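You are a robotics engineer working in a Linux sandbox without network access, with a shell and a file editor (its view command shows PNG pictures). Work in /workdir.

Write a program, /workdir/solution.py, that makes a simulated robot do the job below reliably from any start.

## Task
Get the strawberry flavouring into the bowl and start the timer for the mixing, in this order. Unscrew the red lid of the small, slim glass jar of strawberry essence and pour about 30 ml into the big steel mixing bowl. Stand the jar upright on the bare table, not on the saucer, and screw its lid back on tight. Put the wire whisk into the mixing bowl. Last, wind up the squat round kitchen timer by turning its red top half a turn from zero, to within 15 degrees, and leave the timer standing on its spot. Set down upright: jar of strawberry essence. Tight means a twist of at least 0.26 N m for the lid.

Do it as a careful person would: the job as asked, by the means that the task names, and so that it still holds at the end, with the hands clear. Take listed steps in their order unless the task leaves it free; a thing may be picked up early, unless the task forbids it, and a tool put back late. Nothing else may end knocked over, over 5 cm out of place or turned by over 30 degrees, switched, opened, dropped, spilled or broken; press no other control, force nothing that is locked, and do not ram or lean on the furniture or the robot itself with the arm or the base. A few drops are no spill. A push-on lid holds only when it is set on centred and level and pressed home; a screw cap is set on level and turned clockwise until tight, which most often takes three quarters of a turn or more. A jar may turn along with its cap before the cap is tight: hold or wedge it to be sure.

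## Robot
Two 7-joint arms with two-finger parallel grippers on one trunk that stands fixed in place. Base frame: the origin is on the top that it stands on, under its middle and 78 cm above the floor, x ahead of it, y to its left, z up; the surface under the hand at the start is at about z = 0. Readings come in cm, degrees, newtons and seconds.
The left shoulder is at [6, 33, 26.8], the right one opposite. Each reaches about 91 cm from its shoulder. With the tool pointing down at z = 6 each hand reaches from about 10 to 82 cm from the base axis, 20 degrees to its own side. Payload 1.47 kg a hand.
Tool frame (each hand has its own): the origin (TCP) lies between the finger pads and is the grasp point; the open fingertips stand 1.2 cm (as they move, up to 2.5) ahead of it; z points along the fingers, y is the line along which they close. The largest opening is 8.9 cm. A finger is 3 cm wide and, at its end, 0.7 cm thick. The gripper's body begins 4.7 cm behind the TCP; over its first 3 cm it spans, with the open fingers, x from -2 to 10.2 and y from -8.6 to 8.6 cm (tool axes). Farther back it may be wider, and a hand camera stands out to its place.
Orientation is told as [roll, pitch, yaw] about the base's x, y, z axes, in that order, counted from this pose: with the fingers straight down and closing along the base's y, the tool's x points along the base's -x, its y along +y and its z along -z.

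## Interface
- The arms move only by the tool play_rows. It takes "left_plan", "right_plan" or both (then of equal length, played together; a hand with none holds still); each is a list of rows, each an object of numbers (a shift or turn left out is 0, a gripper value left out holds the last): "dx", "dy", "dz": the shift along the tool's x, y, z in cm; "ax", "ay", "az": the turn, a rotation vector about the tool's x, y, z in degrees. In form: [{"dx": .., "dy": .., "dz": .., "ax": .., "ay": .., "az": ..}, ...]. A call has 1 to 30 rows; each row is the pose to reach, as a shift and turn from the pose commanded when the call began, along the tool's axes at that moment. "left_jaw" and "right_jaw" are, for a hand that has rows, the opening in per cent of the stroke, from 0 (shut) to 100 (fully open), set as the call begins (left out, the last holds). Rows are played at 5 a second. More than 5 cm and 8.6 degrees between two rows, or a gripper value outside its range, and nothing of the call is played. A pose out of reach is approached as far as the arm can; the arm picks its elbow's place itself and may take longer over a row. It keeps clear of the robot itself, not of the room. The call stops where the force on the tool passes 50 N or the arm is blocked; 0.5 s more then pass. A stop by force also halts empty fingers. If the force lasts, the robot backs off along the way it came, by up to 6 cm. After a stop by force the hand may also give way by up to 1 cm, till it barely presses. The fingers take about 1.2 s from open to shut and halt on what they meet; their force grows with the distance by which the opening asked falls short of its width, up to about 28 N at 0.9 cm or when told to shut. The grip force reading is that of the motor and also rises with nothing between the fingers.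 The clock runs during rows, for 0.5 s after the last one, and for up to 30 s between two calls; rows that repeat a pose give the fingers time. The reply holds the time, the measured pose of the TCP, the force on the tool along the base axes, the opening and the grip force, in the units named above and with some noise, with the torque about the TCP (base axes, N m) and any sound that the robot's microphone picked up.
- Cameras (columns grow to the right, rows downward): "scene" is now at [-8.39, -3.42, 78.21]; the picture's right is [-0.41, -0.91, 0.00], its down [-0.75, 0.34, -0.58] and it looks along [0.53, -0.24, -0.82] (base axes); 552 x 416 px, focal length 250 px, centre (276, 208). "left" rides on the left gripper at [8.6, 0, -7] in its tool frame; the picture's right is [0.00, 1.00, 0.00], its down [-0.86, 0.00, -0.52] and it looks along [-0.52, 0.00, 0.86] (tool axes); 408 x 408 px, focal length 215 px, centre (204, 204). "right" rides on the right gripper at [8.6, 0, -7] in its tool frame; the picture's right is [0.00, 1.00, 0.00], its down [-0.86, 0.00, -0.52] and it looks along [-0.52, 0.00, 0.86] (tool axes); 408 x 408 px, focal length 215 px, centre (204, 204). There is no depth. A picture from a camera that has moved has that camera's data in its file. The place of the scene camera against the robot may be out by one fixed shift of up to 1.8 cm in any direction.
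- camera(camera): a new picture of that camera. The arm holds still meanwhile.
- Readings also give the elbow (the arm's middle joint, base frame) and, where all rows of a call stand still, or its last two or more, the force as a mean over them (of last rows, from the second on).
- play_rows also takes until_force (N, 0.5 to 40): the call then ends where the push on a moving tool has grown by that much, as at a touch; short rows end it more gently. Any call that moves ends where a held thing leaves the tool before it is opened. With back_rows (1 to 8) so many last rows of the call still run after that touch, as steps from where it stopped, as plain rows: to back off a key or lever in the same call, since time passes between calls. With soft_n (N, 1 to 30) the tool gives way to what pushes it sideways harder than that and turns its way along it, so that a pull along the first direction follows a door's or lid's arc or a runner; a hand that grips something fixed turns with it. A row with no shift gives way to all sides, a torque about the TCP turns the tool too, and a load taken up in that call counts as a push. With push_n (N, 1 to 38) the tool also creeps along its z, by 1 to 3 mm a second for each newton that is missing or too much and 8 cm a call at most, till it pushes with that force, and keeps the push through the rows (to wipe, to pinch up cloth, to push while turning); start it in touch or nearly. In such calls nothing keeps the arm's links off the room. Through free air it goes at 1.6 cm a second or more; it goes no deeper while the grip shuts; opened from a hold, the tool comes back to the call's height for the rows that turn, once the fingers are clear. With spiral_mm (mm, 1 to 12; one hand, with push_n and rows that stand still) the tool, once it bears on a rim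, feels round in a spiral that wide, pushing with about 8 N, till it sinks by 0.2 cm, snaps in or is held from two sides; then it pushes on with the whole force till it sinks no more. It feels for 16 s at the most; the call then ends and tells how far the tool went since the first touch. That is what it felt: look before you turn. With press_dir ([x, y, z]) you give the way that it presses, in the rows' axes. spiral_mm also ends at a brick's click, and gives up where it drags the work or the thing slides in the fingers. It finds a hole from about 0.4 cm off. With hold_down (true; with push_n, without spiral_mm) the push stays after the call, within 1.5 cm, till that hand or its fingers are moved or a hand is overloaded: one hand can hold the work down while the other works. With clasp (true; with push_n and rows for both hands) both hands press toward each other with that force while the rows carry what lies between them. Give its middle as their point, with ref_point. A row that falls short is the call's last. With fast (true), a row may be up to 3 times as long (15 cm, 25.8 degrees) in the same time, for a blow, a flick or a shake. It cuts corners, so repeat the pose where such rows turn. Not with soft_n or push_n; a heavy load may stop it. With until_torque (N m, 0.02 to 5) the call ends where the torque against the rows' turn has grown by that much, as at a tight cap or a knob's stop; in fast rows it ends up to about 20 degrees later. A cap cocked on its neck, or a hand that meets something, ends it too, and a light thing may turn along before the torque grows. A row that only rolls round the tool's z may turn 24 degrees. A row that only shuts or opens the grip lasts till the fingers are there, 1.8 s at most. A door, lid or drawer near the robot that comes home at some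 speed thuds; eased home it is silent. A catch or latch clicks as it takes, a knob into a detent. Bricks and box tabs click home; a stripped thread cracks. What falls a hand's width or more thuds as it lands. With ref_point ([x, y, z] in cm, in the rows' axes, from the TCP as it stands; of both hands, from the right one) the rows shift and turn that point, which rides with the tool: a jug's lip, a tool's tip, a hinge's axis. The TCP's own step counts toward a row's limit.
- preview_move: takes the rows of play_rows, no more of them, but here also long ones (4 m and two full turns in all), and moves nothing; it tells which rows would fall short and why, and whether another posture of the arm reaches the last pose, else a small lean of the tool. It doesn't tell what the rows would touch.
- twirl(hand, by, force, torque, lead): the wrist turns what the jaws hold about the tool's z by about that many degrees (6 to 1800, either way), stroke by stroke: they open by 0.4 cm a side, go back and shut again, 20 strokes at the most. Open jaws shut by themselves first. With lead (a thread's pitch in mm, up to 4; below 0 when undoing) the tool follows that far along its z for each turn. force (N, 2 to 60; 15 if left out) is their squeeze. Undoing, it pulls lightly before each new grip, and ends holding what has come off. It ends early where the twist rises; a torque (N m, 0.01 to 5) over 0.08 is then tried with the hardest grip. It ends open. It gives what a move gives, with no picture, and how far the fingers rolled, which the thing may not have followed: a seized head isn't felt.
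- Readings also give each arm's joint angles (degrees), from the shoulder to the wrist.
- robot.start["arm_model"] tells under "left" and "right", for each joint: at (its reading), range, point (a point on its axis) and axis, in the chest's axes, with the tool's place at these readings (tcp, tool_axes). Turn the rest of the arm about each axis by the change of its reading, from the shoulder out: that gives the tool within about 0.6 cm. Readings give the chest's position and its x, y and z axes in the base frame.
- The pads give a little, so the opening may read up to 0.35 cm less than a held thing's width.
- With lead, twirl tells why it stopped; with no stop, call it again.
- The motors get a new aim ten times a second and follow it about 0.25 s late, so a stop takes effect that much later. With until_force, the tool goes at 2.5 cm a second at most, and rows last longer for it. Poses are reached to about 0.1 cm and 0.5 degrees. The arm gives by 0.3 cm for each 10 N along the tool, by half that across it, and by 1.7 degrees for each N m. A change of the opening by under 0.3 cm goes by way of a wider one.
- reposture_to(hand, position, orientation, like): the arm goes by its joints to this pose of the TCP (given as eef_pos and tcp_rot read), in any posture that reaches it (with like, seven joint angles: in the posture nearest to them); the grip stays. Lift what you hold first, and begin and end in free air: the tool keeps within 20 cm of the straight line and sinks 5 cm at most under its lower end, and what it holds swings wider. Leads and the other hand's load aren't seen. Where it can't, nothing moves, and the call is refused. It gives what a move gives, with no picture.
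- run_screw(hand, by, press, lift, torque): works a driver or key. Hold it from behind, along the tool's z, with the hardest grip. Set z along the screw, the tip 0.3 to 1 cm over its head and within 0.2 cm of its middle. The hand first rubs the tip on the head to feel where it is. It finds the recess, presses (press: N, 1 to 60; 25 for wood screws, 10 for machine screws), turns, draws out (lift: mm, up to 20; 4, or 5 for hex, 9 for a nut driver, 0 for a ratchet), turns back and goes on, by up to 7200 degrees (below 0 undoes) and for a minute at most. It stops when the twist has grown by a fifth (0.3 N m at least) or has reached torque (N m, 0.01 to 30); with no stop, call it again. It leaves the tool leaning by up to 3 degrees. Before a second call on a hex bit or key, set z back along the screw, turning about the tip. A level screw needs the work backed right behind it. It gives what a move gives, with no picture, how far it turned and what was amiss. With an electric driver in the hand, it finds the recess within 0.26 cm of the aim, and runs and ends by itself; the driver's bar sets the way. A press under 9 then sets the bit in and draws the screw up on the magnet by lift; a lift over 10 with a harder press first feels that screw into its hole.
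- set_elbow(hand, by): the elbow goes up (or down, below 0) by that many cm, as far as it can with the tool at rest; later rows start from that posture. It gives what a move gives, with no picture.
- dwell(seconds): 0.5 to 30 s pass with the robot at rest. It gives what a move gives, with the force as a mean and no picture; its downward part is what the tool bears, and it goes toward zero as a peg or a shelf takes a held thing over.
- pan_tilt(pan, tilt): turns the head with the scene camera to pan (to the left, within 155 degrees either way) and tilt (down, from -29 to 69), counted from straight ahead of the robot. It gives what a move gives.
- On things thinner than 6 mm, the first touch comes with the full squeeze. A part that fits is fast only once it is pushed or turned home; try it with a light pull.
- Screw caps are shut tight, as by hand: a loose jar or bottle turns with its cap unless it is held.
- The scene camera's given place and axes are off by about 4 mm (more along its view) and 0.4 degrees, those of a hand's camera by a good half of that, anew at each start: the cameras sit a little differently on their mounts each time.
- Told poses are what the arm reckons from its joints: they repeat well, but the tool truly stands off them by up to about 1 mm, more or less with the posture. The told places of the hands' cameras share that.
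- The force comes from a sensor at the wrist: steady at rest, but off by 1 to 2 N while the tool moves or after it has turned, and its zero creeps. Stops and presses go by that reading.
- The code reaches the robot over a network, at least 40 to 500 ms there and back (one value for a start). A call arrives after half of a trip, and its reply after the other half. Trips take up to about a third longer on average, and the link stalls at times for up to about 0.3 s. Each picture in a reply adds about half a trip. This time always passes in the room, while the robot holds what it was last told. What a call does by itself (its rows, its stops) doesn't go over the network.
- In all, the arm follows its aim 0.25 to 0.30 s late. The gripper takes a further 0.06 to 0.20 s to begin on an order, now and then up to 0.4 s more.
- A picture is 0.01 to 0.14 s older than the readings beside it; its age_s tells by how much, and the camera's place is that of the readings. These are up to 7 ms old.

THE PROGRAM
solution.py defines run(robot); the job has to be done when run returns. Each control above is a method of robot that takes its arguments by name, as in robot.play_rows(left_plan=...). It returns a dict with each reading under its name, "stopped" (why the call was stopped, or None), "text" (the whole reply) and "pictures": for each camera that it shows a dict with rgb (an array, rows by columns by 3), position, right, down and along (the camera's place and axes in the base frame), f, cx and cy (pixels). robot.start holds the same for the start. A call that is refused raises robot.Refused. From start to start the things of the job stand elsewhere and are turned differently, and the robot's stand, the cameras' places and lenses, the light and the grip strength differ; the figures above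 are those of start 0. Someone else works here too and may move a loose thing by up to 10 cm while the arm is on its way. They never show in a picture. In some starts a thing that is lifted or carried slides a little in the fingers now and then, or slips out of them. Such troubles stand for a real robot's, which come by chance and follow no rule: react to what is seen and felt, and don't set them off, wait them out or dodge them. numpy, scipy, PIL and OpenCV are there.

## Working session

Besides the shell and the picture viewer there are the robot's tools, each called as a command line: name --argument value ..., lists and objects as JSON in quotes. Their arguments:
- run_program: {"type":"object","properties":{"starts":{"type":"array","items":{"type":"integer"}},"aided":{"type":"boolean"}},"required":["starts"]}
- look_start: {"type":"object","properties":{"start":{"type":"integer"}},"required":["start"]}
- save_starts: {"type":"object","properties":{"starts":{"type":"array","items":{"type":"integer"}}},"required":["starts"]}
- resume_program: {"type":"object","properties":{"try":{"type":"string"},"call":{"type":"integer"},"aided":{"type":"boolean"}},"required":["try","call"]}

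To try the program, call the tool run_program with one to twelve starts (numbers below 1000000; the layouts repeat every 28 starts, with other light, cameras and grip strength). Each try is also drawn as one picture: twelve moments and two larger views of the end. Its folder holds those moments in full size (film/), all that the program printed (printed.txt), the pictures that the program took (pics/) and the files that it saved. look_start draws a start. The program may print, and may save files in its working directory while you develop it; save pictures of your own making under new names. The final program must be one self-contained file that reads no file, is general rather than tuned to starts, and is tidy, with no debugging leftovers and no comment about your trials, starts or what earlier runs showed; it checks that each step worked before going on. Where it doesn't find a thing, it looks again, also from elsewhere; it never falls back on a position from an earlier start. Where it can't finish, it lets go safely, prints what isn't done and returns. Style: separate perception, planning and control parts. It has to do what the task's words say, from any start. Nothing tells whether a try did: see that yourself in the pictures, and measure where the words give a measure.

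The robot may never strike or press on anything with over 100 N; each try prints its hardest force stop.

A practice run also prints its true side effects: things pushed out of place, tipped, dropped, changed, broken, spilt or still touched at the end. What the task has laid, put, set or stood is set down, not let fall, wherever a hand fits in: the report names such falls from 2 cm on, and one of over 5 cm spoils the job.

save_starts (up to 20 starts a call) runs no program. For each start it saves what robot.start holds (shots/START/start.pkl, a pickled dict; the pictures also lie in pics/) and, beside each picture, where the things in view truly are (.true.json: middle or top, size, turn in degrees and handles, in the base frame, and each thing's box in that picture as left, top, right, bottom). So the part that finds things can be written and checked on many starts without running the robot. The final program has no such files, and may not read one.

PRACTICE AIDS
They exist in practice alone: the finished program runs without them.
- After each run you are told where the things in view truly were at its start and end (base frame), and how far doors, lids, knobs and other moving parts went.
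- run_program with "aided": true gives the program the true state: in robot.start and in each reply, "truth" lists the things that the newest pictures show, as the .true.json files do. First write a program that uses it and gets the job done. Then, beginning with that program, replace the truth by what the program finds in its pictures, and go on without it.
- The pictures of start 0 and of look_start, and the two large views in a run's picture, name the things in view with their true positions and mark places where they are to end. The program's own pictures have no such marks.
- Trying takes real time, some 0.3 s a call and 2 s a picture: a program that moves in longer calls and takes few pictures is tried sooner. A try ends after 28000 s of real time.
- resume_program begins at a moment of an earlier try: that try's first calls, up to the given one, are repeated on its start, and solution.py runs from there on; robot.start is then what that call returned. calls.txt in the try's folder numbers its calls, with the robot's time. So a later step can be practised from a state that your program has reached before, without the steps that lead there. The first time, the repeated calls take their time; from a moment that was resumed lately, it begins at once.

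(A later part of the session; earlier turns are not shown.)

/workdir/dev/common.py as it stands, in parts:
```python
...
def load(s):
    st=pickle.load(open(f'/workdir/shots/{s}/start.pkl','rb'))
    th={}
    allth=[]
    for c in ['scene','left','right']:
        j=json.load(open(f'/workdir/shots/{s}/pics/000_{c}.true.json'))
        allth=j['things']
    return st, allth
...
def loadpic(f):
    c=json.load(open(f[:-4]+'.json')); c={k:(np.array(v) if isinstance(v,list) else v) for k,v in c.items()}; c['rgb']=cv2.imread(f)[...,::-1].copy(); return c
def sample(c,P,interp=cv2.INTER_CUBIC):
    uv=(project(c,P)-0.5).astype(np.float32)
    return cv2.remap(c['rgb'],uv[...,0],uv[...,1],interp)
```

View /tmp/m1.png

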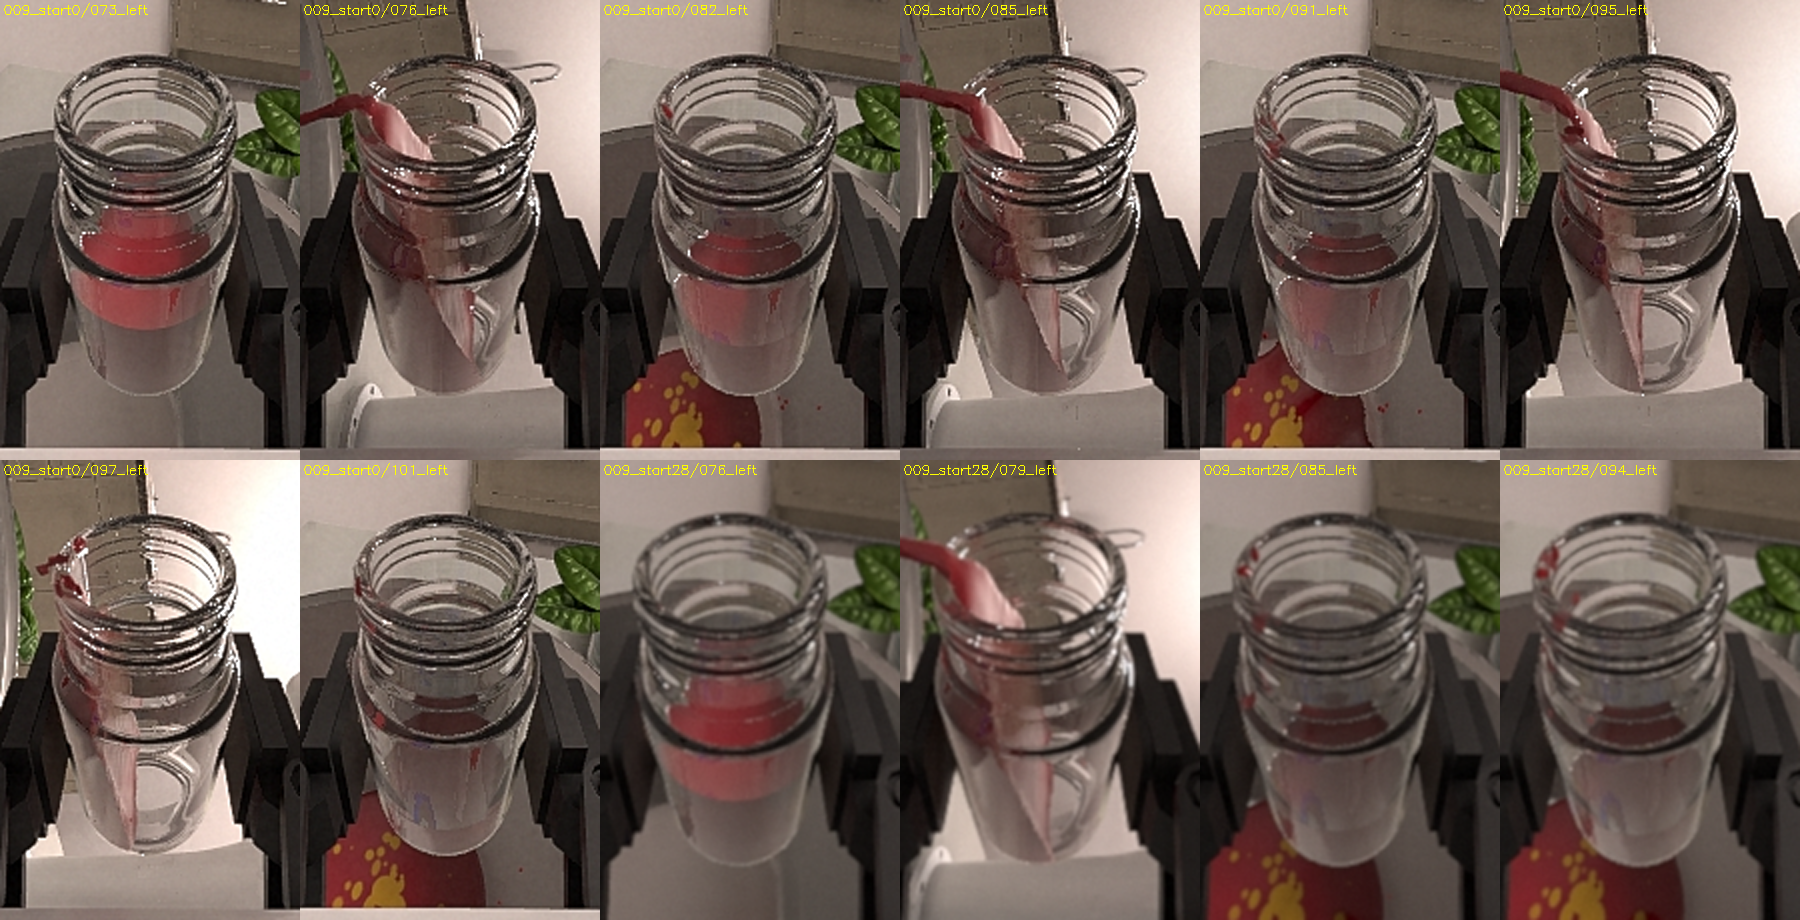

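View /tmp/m.png

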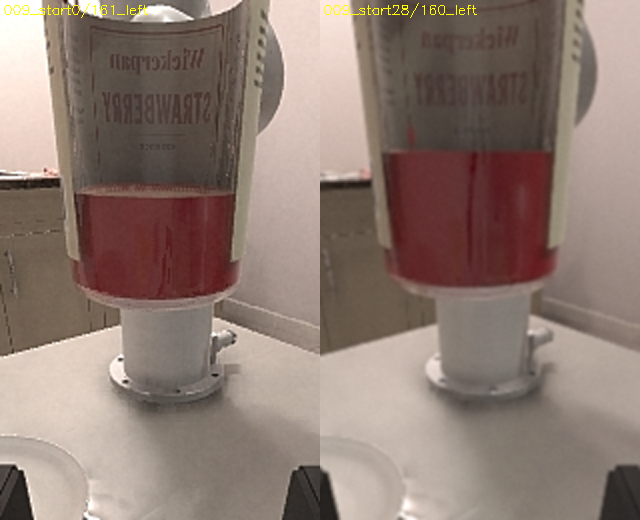

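```bash
cd /workdir; ls; ls dev runs; cat dev/base.py dev/kin.py dev/common.py
```

```text
dev
pics
runs
shots
solution.py
start0
dev:
base.py
common.py
crop.py
kin.py
last.sh
mont.py
x1.py
x2.py
x3.py
x4.py
x5.py
x6.py
x7.py

runs:
003_start2
004_start0
005_start0
006_start0
007_start0
008_start12
008_start14
008_start2
008_start5
009_start0
009_start28
import math, json
import numpy as np, cv2
from scipy.spatial.transform import Rotation as Rot
R0=np.diag([-1.,1.,-1.])
def rpy2R(rpy): return Rot.from_euler('xyz',rpy,degrees=True).as_matrix()@R0
def R2rpy(R): return Rot.from_matrix(R@R0).as_euler('xyz',degrees=True)
def rv(v): return Rot.from_rotvec(np.asarray(v,float),degrees=True).as_matrix()
def logR(R): return Rot.from_matrix(R).as_rotvec(degrees=True)
def Rz(a): return rv([0,0,a])
def down(yaw=0): return Rz(yaw)@R0
def side(heading,pitch=0):
    h,p=np.radians([heading,pitch])
    z=np.array([np.cos(h)*np.cos(p),np.sin(h)*np.cos(p),-np.sin(p)])
    y=np.array([np.sin(h),-np.cos(h),0.])
    return np.column_stack([np.cross(y,z),y,z])
_f=None
def log(*a):
    global _f
    if _f is None: _f=open('log.txt','w')
    print(*a,file=_f,flush=True)
class Bot:
    def __init__(s,robot):
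        s.r=robot; s.last=robot.start; s.n=0
    def call(s,name,**k):
        r=getattr(s.r,name)(**k); s.n+=1
        if 'left_eef_pos' in r: s.last=r
        if r.get('stopped'): log('  STOP',s.n,name,r['stopped'][:110])
        x=[l for l in r['text'].split('\n') if not l.startswith(('time','left_','right_','chest','head','taken')) and 'joints allow' not in l and not l.startswith('stopped')]
        if x: log('  TEXT',s.n,name,x)
        return r
    def pose(s,h): return np.array(s.last[h+'_eef_pos'],float),rpy2R(s.last[h+'_tcp_rot'])
    def rows(s,h,wps,step=3.,turn=7.):
        p0,Q0=s.pose(h); out=[]; p,Q=p0,Q0
        for p1,Q1 in wps:
            p1=np.asarray(p1,float); Q1=Q if Q1 is None else Q1
            w=logR(Q.T@Q1)
            n=max(1,int(math.ceil(max(np.linalg.norm(p1-p)/step,np.linalg.norm(w)/turn))))
            for i in range(1,n+1):
                out.append((p+(p1-p)*i/n,Q@rv(w*i/n)))
            p,Q=p1,Q1
        return out
    def rel(s,h,poses):
        p0,Q0=s.pose(h)
        return [dict(zip(('dx','dy','dz','ax','ay','az'),map(float,[*(Q0.T@(p-p0)),*logR(Q0.T@Q)]))) for p,Q in poses]
    def move(s,h,wps,step=3.,turn=7.,jaw=None,hold=0,**k):
        poses=s.rows(h,wps,step,turn); poses+=poses[-1:]*hold
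        while poses:
            a={h+'_plan':s.rel(h,poses[:24])}; poses=poses[24:]
            if jaw is not None: a[h+'_jaw']=jaw
            r=s.call('play_rows',**a,**k)
            if r['stopped']: break
        return r
    def jaw(s,h,v,n=1):
        return s.call('play_rows',**{h+'_plan':[{}]*n,h+'_jaw':v})
    def pic(s,c):
        return s.call('camera',camera=c)['pictures'][c]
    def show(s,h,tag=''):
        l=s.last; log(tag,s.n,'t',l['time'],h,l[h+'_eef_pos'],l[h+'_tcp_rot'],'F',l[h+'_wrist_force'],'M',l[h+'_moment'],'w',l[h+'_gripper_width'],l[h+'_grasp_force'],'q',l[h+'_joint angles'])
def truth(r,name,near=None):
    c=[t for t in r.get('truth',[]) if t['name']==name]
    if near is not None: c.sort(key=lambda t:np.linalg.norm(np.array(t['centre'][:2])-near[:2]))
    return c[0] if c else None
class Kin:
    def __init__(s,model,chest):
        s.q0=np.array(model['at'],float); s.rng=np.array(model['range'],float)
        s.pt=np.array(model['point'],float)+chest
        s.ax=np.array(model['axis'],float); s.ax/=np.linalg.norm(s.ax,axis=1)[:,None]
        s.tcp=np.array(model['tcp'],float)+chest
        u,_,v=np.linalg.svd(np.array(model['tool_axes'],float).T); s.R=u@v
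        s.K=[np.array([[0,-a[2],a[1]],[a[2],0,-a[0]],[-a[1],a[0],0]]) for a in s.ax]
        s.K2=[k@k for k in s.K]
    def fk(s,q):
        R=np.eye(3); t=np.zeros(3); P=np.empty((7,3)); A=np.empty((7,3))
        for i,a in enumerate(np.radians(q-s.q0)):
            P[i]=R@s.pt[i]+t; A[i]=R@s.ax[i]
            R=R@(np.eye(3)+math.sin(a)*s.K[i]+(1-math.cos(a))*s.K2[i])
            t=P[i]-R@s.pt[i]
        return R@s.tcp+t,R@s.R,P,A
    def ik(s,p,R,q,bias=None,it=60):
        q=np.array(q,float)
        for k in range(it):
            p1,R1,P,A=s.fk(q)
            e=np.r_[p-p1,20*np.radians(logR(R@R1.T))]
            n=np.linalg.norm(e)
            if n<0.02 and (bias is None or k>15): break
            if n>10: e*=10/n
            J=np.vstack([np.cross(A,p1-P).T,20*A.T])
            Ji=J.T@np.linalg.inv(J@J.T+1.0*np.eye(6))
            dq=np.degrees(Ji@e)
            if bias is not None and k<=15: dq+=(np.eye(7)-Ji@J)@(0.3*(bias-q))
            q=np.clip(q+dq,s.rng[:,0]+3,s.rng[:,1]-3)
        return q,n
import pickle, json, numpy as np, cv2, glob, os
def load(s):
    st=pickle.load(open(f'/workdir/shots/{s}/start.pkl','rb'))
    th={}
    allth=[]
    for c in ['scene','left','right']:
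        j=json.load(open(f'/workdir/shots/{s}/pics/000_{c}.true.json'))
        allth=j['things']
    return st, allth
def project(c,P):
    d=np.asarray(P,float)-np.asarray(c['position']); z=d@np.asarray(c['along'])
    return np.stack([c['cx']+c['f']*(d@np.asarray(c['right']))/z, c['cy']+c['f']*(d@np.asarray(c['down']))/z],-1)
def loadpic(f):
    c=json.load(open(f[:-4]+'.json')); c={k:(np.array(v) if isinstance(v,list) else v) for k,v in c.items()}; c['rgb']=cv2.imread(f)[...,::-1].copy(); return c
def sample(c,P,interp=cv2.INTER_CUBIC):
    uv=(project(c,P)-0.5).astype(np.float32)
    return cv2.remap(c['rgb'],uv[...,0],uv[...,1],interp)
```

```bash
cd /workdir; cat dev/x7.py; cat dev/mont.py dev/crop.py dev/last.sh; nproc; free -g
```

```text
def run(robot):
    import warnings; warnings.simplefilter('ignore')
    np.set_printoptions(precision=2,suppress=True,linewidth=200)
    b=Bot(robot)
    K={h:Kin(robot.start['arm_model'][h],np.array(robot.start['chest position'])) for h in('left','right')}
    variant=0 if robot.start['pictures']['scene']['f']==250.0 else 1
    jar=np.array(truth(robot.start,'jar of strawberry essence')['centre'])
    wh=np.array(truth(robot.start,'whisk')['handles'][0])
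    bowl=np.array(truth(robot.start,'steel mixing bowl')['centre'])*[1,1,0]
    S=np.array([27,-9,0.]); H=-130; PI=12
    def weigh(h,tag,s=2):
        r=b.call('dwell',seconds=s); log(tag,r['time'],r[h+'_mean force'],r[h+'_moment'])
    def lid():
        b.pic('left'); t=truth(b.last,'lid',S); j=truth(b.last,'jar of strawberry essence'); log('   lid',t['centre'],t['yaw'],t['tilt'],'jar',j['centre'],j['yaw'],j['tilt'])
    b.move('right',[([jar[0],jar[1],20],down(0)),([jar[0],jar[1],11.9],down(0))],jaw=70,hold=2)
    weigh('right','empty'); b.jaw('right',0)
    b.move('right',[([jar[0],jar[1],14.5],None)],step=1); weigh('right','lifted')
    b.move('right',[([S[0],S[1],14.5],down(50)),([S[0],S[1],12],None)],step=2)
    b.move('right',[([S[0],S[1],10],None)],step=0.2,until_force=3); b.show('right','set')
    b.jaw('right',60)
    Q=side(H,PI); G=S+[0,0,5.0]-0.8*Q[:,2]
    P=G-8*Q[:,2]+[0,0,14]
    q,e=K['left'].ik(P,Q,[60,30,-30,140,100,90,-160])
    b.call('reposture_to',hand='left',position=list(P),orientation=list(R2rpy(Q)),like=list(q))
    b.move('left',[(G-8*Q[:,2]+[0,0,1],Q)],step=2,jaw=80)
    b.move('left',[(G,Q)],step=1,until_force=8,hold=2)
    b.jaw('left',0); b.show('left','grip'); lid()
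    z=11.3; total=0
    for k in range(8):
        b.move('right',[([S[0],S[1],z],down(15))],turn=8,hold=1,jaw=56)
        b.jaw('right',0); b.show('right','grip')
        r=b.call('play_rows',right_plan=[{'az':-a,'dz':-a/360*0.3} for a in np.linspace(5,50,10)]); b.show('right','turned'); total+=50; z+=50/360*0.3
        r=b.call('play_rows',right_plan=[{'dz':-0.1*i} for i in range(1,7)],until_force=4); b.show('right','pulled %d'%total); lid()
        if not r['stopped']: break
        b.move('right',[([S[0],S[1],z],None)],hold=1); b.jaw('right',56)
    pR,QR=b.pose('right'); pL,QL=b.pose('left')
    b.move('right',[(pR+[0,0,12],None),([22,-22,30],down(20))]); b.pic('left')
    Hp=-75; Q=side(Hp,12); hd=np.array([np.cos(np.radians(Hp)),np.sin(np.radians(Hp)),0]); lf=np.cross([0,0,1],hd)
    lip_t=QL.T@(S+[0,0,10]-pL)+np.array([0,-1.6,0])
    tgt=bowl-2*lf+[0,0,17.5]
    def pose(t):
        Qt=rv(-hd*t)@Q; return tgt+[0,0,max(0,(70-t)/70*7)]-Qt@lip_t,Qt
    b.move('left',[(pL+[0,0,16],None),pose(0)],step=2,turn=4); b.show('left'); weigh('left','ready'); b.pic('left')
    for t,w in ([(79,4),(82,4),(85,4)],[(83,2),(83,6)])[variant]:
        b.move('left',[pose(x) for x in list(np.linspace(0,70,11)[1:])+list(np.arange(71,t+.1,1))],turn=7.1)
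        b.show('left','tilt %d'%t); b.pic('left'); weigh('left','w',w); b.pic('left'); log(truth(b.last,'jar of strawberry essence'))
        b.move('left',[pose(x) for x in np.linspace(t,0,13)[1:]],turn=7.2); weigh('left','up %d'%t); b.pic('left')
    b.move('left',[(pL+[0,0,16],QL),(pL+[0,0,1],QL)],step=2,turn=4); b.move('left',[(pL,QL)],step=.3,hold=2); b.show('left','back'); b.pic('left')
    b.move('right',[(pR+[0,0,12],down(15)),(pR+[0,0,1],down(15))],hold=2); lid()
    b.move('right',[(pR-[0,0,1],down(15))],step=0.15,until_force=4); b.show('right','seated'); lid()
    total=0
    for k in range(10):
        p,_=b.pose('right'); z=p[2]
        if k:
            b.jaw('right',56); b.move('right',[([S[0],S[1],z],down(65))],turn=8,hold=1); b.jaw('right',0)
        a0=b.last['right_tcp_rot'][2]; n=10 if k else 2
        r=b.call('play_rows',right_plan=[{'az':5.*i} for i in range(1,n+1)],until_torque=0.35,push_n=4); total+=a0-b.last['right_tcp_rot'][2]; b.show('right','screw %.0f'%total); log(r['left_moment']); lid()
        if r['stopped']: break
    weigh('right','tight',1)
    b.jaw('right',60); b.jaw('left',80); b.move('left',[(G-8*QL[:,2]+[0,0,1],QL),(P,QL)],step=2)
    b.move('right',[([S[0],S[1],11.3],down(50))],hold=1); weigh('right','empty'); b.jaw('right',0)
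    b.move('right',[([S[0],S[1],13],None)],step=1); weigh('right','lifted')
    Q=side(H,0); hd=Q[:,2]
    b.move('left',[(S+[0,0,30-11.3+3-8.6]-10*hd,Q)])
    b.move('right',[([S[0],S[1],30],None)]); b.move('left',[(S+[0,0,30-11.3+3-8.6]-4*hd,Q)],hold=3); b.pic('left'); log(truth(b.last,'jar of strawberry essence'))
    b.move('left',[(P+[0,0,5],QL)])
    b.move('right',[([S[0],S[1],12],None)]); b.move('right',[([S[0],S[1],10],None)],step=0.2,until_force=3); b.jaw('right',100); b.move('right',[([S[0],S[1],25],None),([25,-25,30],down(0))])
import sys,cv2,numpy as np
# usage: mont.py cols scale files...
cols=int(sys.argv[1]); sc=float(sys.argv[2]); fs=sys.argv[3:]
ims=[]
for f in fs:
    im=cv2.imread(f); im=cv2.resize(im,None,fx=sc,fy=sc,interpolation=cv2.INTER_CUBIC if sc>1 else cv2.INTER_AREA)
    cv2.putText(im,'/'.join(f.split('/')[-3::2])[:-4] if len(f.split('/'))>2 else f,(3,14),0,0.45,(0,255,255),1); ims.append(im)
H=max(i.shape[0] for i in ims); W=max(i.shape[1] for i in ims)
ims=[cv2.copyMakeBorder(i,0,H-i.shape[0],0,W-i.shape[1],0) for i in ims]
while len(ims)%cols: ims.append(np.zeros_like(ims[0]))
cv2.imwrite('/tmp/m.png',np.vstack([np.hstack(ims[i:i+cols]) for i in range(0,len(ims),cols)]))
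import sys,cv2,numpy as np
# usage: crop.py cols scale x0 y0 x1 y1 files...
cols=int(sys.argv[1]); sc=float(sys.argv[2]); x0,y0,x1,y1=map(int,sys.argv[3:7]); fs=sys.argv[7:]
ims=[]
for f in fs:
    im=cv2.imread(f)[y0:y1,x0:x1]; im=cv2.resize(im,None,fx=sc,fy=sc,interpolation=cv2.INTER_CUBIC)
    cv2.putText(im,'/'.join(f.split('/')[-3::2])[:-4],(3,14),0,0.45,(0,255,255),1); ims.append(im)
while len(ims)%cols: ims.append(np.zeros_like(ims[0]))
cv2.imwrite('/tmp/m.png',np.vstack([np.hstack(ims[i:i+cols]) for i in range(0,len(ims),cols)]))
ls -d /workdir/runs/* | sort | tail -1
2
               total        used        free      shared  buff/cache   available
Mem:               3           0           3           0           0           3
Swap:              0           0           0
```

View /workdir/start0/pics/000_scene.png

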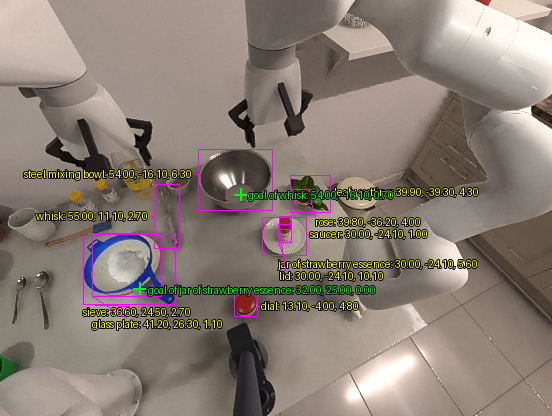

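```bash
cd /workdir; python dev/mont.py 2 2 runs/009_start0/pics/161_left.png runs/009_start28/pics/160_left.png runs/008_start2/pics/017_left.png runs/008_start12/pics/017_left.png; cat shots/0/pics/000_scene.true.json | python -c "
import json,sys
j=json.load(sys.stdin)
for t in j['things']: print(t)
print([k for k in j])
"; ls runs/009_start0 runs/009_start0/pics
```

```text
{'name': 'jar of strawberry essence', 'centre': [30.0, -24.1, 5.6], 'size': [4.3, 4.3, 10.0], 'yaw': -90.0, 'tilt': 0, 'foot_top_z': [0.6, 10.6], 'box': [278, 224, 291, 242]}
{'name': 'steel mixing bowl', 'centre': [54.0, -16.1, 6.3], 'size': [26.0, 25.6, 12.5], 'yaw': -90.0, 'tilt': 0, 'foot_top_z': [0.0, 12.5], 'box': [198, 149, 272, 210]}
{'name': 'work table', 'top': [32.0, 25.0, 0.0], 'size': [146.0, 86.0], 'yaw': -90.0}
{'name': 'whisk', 'centre': [55.0, 11.1, 2.7], 'size': [28.9, 5.6, 5.3], 'yaw': 0.0, 'tilt': 0, 'foot_top_z': [0.0, 5.3], 'handles': [[47.0, 10.9, 1.4]], 'box': [154, 184, 179, 248]}
{'name': 'dial', 'centre': [13.1, -4.0, 4.8], 'moves': 'turns', 'axis': [0.0, 0.0, -1.0], 'pivot': [13.1, -4.0, 3.9], 'now': 0.0, 'shut_open': [0.0, 355.0], 'box': [234, 292, 257, 316]}
{'name': 'lid', 'centre': [30.0, -24.1, 10.1], 'size': [3.9, 3.9, 1.8], 'yaw': -90.0, 'tilt': 0, 'foot_top_z': [9.2, 11.0], 'box': [279, 216, 291, 229]}
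{'name': 'lid', 'centre': [70.5, 16.9, 26.8], 'size': [3.7, 3.7, 1.8], 'yaw': -90.0, 'tilt': 0, 'foot_top_z': [25.9, 27.7]}
{'name': 'rose', 'centre': [39.8, -36.2, 4.0], 'size': [5.3, 5.2, 6.8], 'yaw': -90.0, 'tilt': 2, 'foot_top_z': [0.5, 7.5], 'box': [294, 189, 311, 203]}
{'name': 'leafy cutting', 'centre': [39.9, -39.3, 4.3], 'size': [10.0, 18.6, 7.6], 'yaw': -90.0, 'tilt': 1, 'foot_top_z': [0.4, 8.2], 'box': [290, 175, 330, 212]}
{'name': 'sieve', 'centre': [36.6, 24.5, 2.7], 'size': [35.8, 19.7, 4.5], 'yaw': -146.0, 'tilt': 0, 'foot_top_z': [0.4, 5.0], 'handles': [[25.9, 17.1, 4.6]], 'box': [83, 233, 175, 304]}
{'name': 'saucer', 'centre': [30.0, -24.1, 1.0], 'size': [15.0, 14.8, 2.0], 'yaw': -90.0, 'tilt': 0, 'foot_top_z': [0.0, 2.0], 'box': [262, 217, 306, 255]}
{'name': 'glass plate', 'centre': [41.2, 26.3, 1.1], 'size': [20.8, 20.8, 2.1], 'yaw': -90.0, 'tilt': 0, 'foot_top_z': [0.0, 2.1], 'box': [92, 234, 161, 296]}
['time_s', 'things']
runs/009_start0:
calls.txt
film
film.png
log.txt
pics
printed.txt
solution.py

runs/009_start0/pics:
000_left.json
000_left.png
000_right.json
000_right.png
000_scene.json
000_scene.png
017_left.json
017_left.png
023_left.json
023_left.png
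032_left.json
032_left.png
041_left.json
041_left.png
049_left.json
049_left.png
058_left.json
058_left.png
067_left.json
067_left.png
069_left.json
069_left.png
073_left.json
073_left.png
076_left.json
076_left.png
078_left.json
078_left.png
082_left.json
082_left.png
085_left.json
085_left.png
087_left.json
087_left.png
091_left.json
091_left.png
095_left.json
095_left.png
097_left.json
097_left.png
101_left.json
101_left.png
105_left.json
105_left.png
107_left.json
107_left.png
109_left.json
109_left.png
111_left.json
111_left.png
117_left.json
117_left.png
123_left.json
123_left.png
129_left.json
129_left.png
135_left.json
135_left.png
141_left.json
141_left.png
146_left.json
146_left.png
161_left.json
161_left.png
```

View /tmp/m.png

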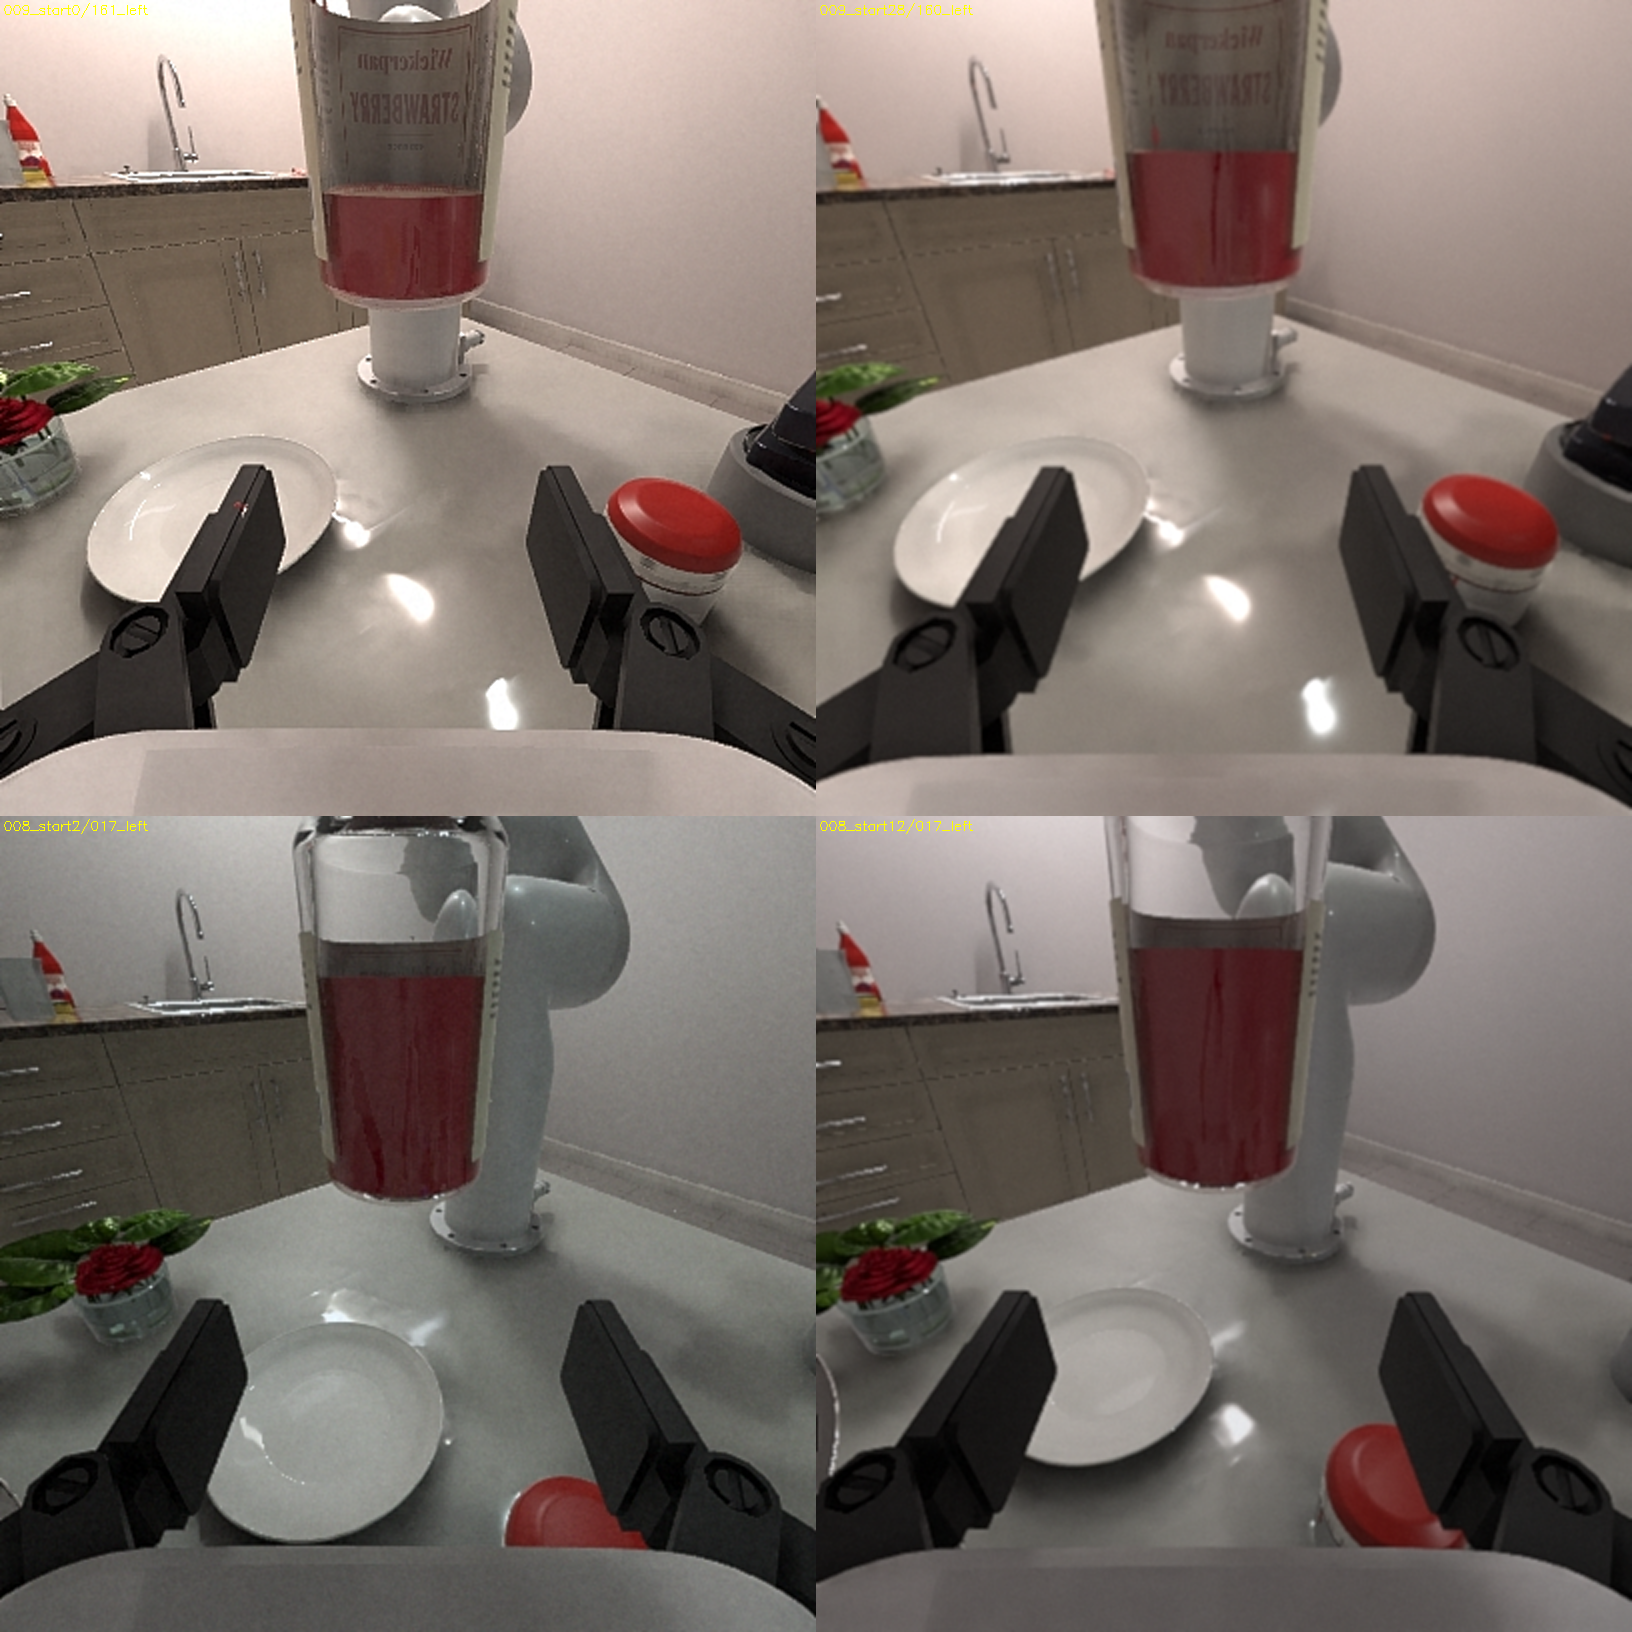

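```bash
cd /workdir; grep -n "jar of" runs/008_start*/log.txt | cut -c1-260 | tail -12; grep -n "tilt\b\|tilt [0-9]\|^up\|^ready\|^w " runs/009_start*/log.txt | cut -c1-220 | tail -40; cat > /tmp/lv.py <<'E'
import sys; sys.path.insert(0,'/workdir/dev')
from common import *
import ast,re
out=[]
for f,ctr in [('runs/009_start0/pics/161_left.png',(26.9,-9.2,23.6)),('runs/009_start28/pics/160_left.png',(26.8,-9.0,23.6))]:
    c=loadpic(f); ctr=np.array(ctr); print(c['position'],c['along'],c['f'])
    d=ctr-c['position']; d[2]=0; d/=np.linalg.norm(d); l=np.cross([0,0,1],d)
    for off in (-1.9,0):
        u=np.arange(3,-3,-0.02); z=np.arange(7,-1,-0.02)
        P=ctr+[0,0,-5]+off*d+u[None,:,None]*l+z[:,None,None]*np.array([0,0,1.])
        im=sample(c,P)[...,::-1].copy()
        for k in range(0,7): 
            y=int((7-k)/0.02); cv2.line(im,(0,y),(20,y),(0,255,255),1); cv2.putText(im,str(k),(22,y+4),0,0.4,(0,255,255))
        out.append(im)
cv2.imwrite('/tmp/m.png',cv2.resize(np.hstack(out),None,fx=1.4,fy=1.4))
E
python /tmp/lv.py
```

```text
runs/008_start12/log.txt:6:{'name': 'jar of strawberry essence', 'centre': [30.1, -15.0, 25.6], 'size': [4.3, 4.3, 10.0], 'yaw': -40.0, 'tilt': 0, 'foot_top_z': [20.6, 30.7]}
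runs/008_start14/log.txt:6:{'name': 'jar of strawberry essence', 'centre': [29.9, -14.9, 25.7], 'size': [4.3, 4.3, 10.0], 'yaw': -40.0, 'tilt': 0, 'foot_top_z': [20.7, 30.7]}
runs/008_start2/log.txt:6:{'name': 'jar of strawberry essence', 'centre': [32.6, -15.1, 25.7], 'size': [4.3, 4.3, 10.0], 'yaw': -40.0, 'tilt': 0, 'foot_top_z': [20.7, 30.7]}
runs/008_start5/log.txt:6:{'name': 'jar of strawberry essence', 'centre': [35.0, -15.0, 25.7], 'size': [4.3, 4.3, 10.0], 'yaw': -40.0, 'tilt': 0, 'foot_top_z': [20.7, 30.7]}
runs/009_start0/log.txt:37:ready 98.6 [-1.35, 0.02, -1.59] [0.04, -0.03, 0.17]
runs/009_start0/log.txt:38:tilt 79 59 t 104.0 left [47.3, -17.18, 18.19] [87.6, 11.1, -177.3] F [-1.7, 1.0, -4.9] M [-0.46, -0.06, 0.24] w 4.29 27.4 q [49.4, 30.2, -15.4, 116.9, 126.0, 72.6, -69.4]
runs/009_start0/log.txt:39:w 108.6 [-1.71, 0.74, -4.87] [-0.43, -0.04, 0.26]
runs/009_start0/log.txt:40:{'name': 'jar of strawberry essence', 'centre': [47.4, -18.0, 18.1], 'size': [4.3, 4.3, 10.0], 'yaw': 14.0, 'tilt': 79, 'foot_top_z': [15.0, 21.2]}
runs/009_start0/log.txt:41:up 79 114.3 [-1.36, 0.02, -1.67] [0.02, -0.04, 0.22]
runs/009_start0/log.txt:42:tilt 82 66 t 119.5 left [47.4, -17.19, 18.41] [88.4, 8.3, -177.0] F [-1.7, 0.8, -5.1] M [-0.49, -0.04, 0.24] w 4.29 27.1 q [48.7, 30.2, -14.6, 116.8, 126.2, 73.1, -67.0]
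runs/009_start0/log.txt:43:w 124.2 [-1.49, 0.8, -5.02] [-0.47, -0.04, 0.21]
runs/009_start0/log.txt:44:{'name': 'jar of strawberry essence', 'centre': [47.5, -18.0, 18.4], 'size': [4.3, 4.3, 10.0], 'yaw': 12.0, 'tilt': 82, 'foot_top_z': [15.5, 21.3]}
runs/009_start0/log.txt:45:up 82 130.0 [-1.43, 0.03, -1.53] [0.0, -0.03, 0.22]
runs/009_start0/log.txt:46:tilt 85 74 t 136.4 left [47.44, -17.22, 18.66] [89.0, 4.6, -177.0] F [-1.5, 1.0, -5.2] M [-0.52, -0.04, 0.19] w 4.29 26.9 q [47.8, 30.2, -13.8, 116.7, 126.0, 73.4, -63.5]
runs/009_start0/log.txt:47:w 141.1 [-1.57, 0.82, -4.95] [-0.49, -0.05, 0.22]
runs/009_start0/log.txt:48:{'name': 'jar of strawberry essence', 'centre': [47.5, -18.0, 18.7], 'size': [4.3, 4.3, 10.0], 'yaw': 12.0, 'tilt': 85, 'foot_top_z': [16.1, 21.2]}
runs/009_start0/log.txt:49:up 85 147.0 [-1.23, -0.03, -1.38] [0.05, -0.02, 0.17]
runs/009_start0/log.txt:80:{'name': 'jar of strawberry essence', 'centre': [26.9, -9.2, 23.6], 'size': [4.3, 4.3, 10.0], 'yaw': -41.0, 'tilt': 0, 'foot_top_z': [18.6, 28.6]}
runs/009_start28/log.txt:37:ready 124.1 [4.14, -1.99, -2.19] [0.02, 0.12, -0.5]
runs/009_start28/log.txt:38:tilt 83 59 t 130.5 left [47.5, -17.28, 18.45] [88.2, 7.1, -176.8] F [-1.3, -2.8, 0.6] M [0.37, 0.01, 0.23] w 4.28 27.5 q [48.9, 30.3, -14.8, 116.6, 126.3, 72.7, -65.6]
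runs/009_start28/log.txt:39:w 134.3 [-1.24, -2.48, 0.85] [0.36, 0.01, 0.2]
runs/009_start28/log.txt:40:{'name': 'jar of strawberry essence', 'centre': [47.6, -18.0, 18.5], 'size': [4.3, 4.3, 10.0], 'yaw': 15.0, 'tilt': 83, 'foot_top_z': [15.7, 21.2]}
runs/009_start28/log.txt:41:up 83 141.6 [4.18, -2.02, -2.07] [0.01, 0.11, -0.53]
runs/009_start28/log.txt:42:tilt 83 66 t 148.1 left [47.52, -17.19, 18.47] [88.2, 7.0, -177.0] F [-1.1, -2.4, 0.8] M [0.38, 0.01, 0.19] w 4.28 26.9 q [48.3, 30.2, -14.3, 116.6, 125.8, 72.6, -65.4]
runs/009_start28/log.txt:43:w 155.9 [-1.06, -2.48, 0.76] [0.37, 0.01, 0.18]
runs/009_start28/log.txt:44:{'name': 'jar of strawberry essence', 'centre': [47.6, -18.0, 18.4], 'size': [4.3, 4.3, 10.0], 'yaw': 15.0, 'tilt': 83, 'foot_top_z': [15.7, 21.2]}
runs/009_start28/log.txt:45:up 83 163.2 [4.36, -1.94, -1.95] [0.03, 0.12, -0.54]
runs/009_start28/log.txt:79:{'name': 'jar of strawberry essence', 'centre': [26.8, -9.0, 23.6], 'size': [4.3, 4.3, 10.0], 'yaw': -41.0, 'tilt': 0, 'foot_top_z': [18.6, 28.6]}
[34.   -0.6  21.74] [-0.5478 -0.6578 -0.5169] 214.9
[34.08 -0.49 21.65] [-0.5524 -0.6571 -0.5129] 214.9
```

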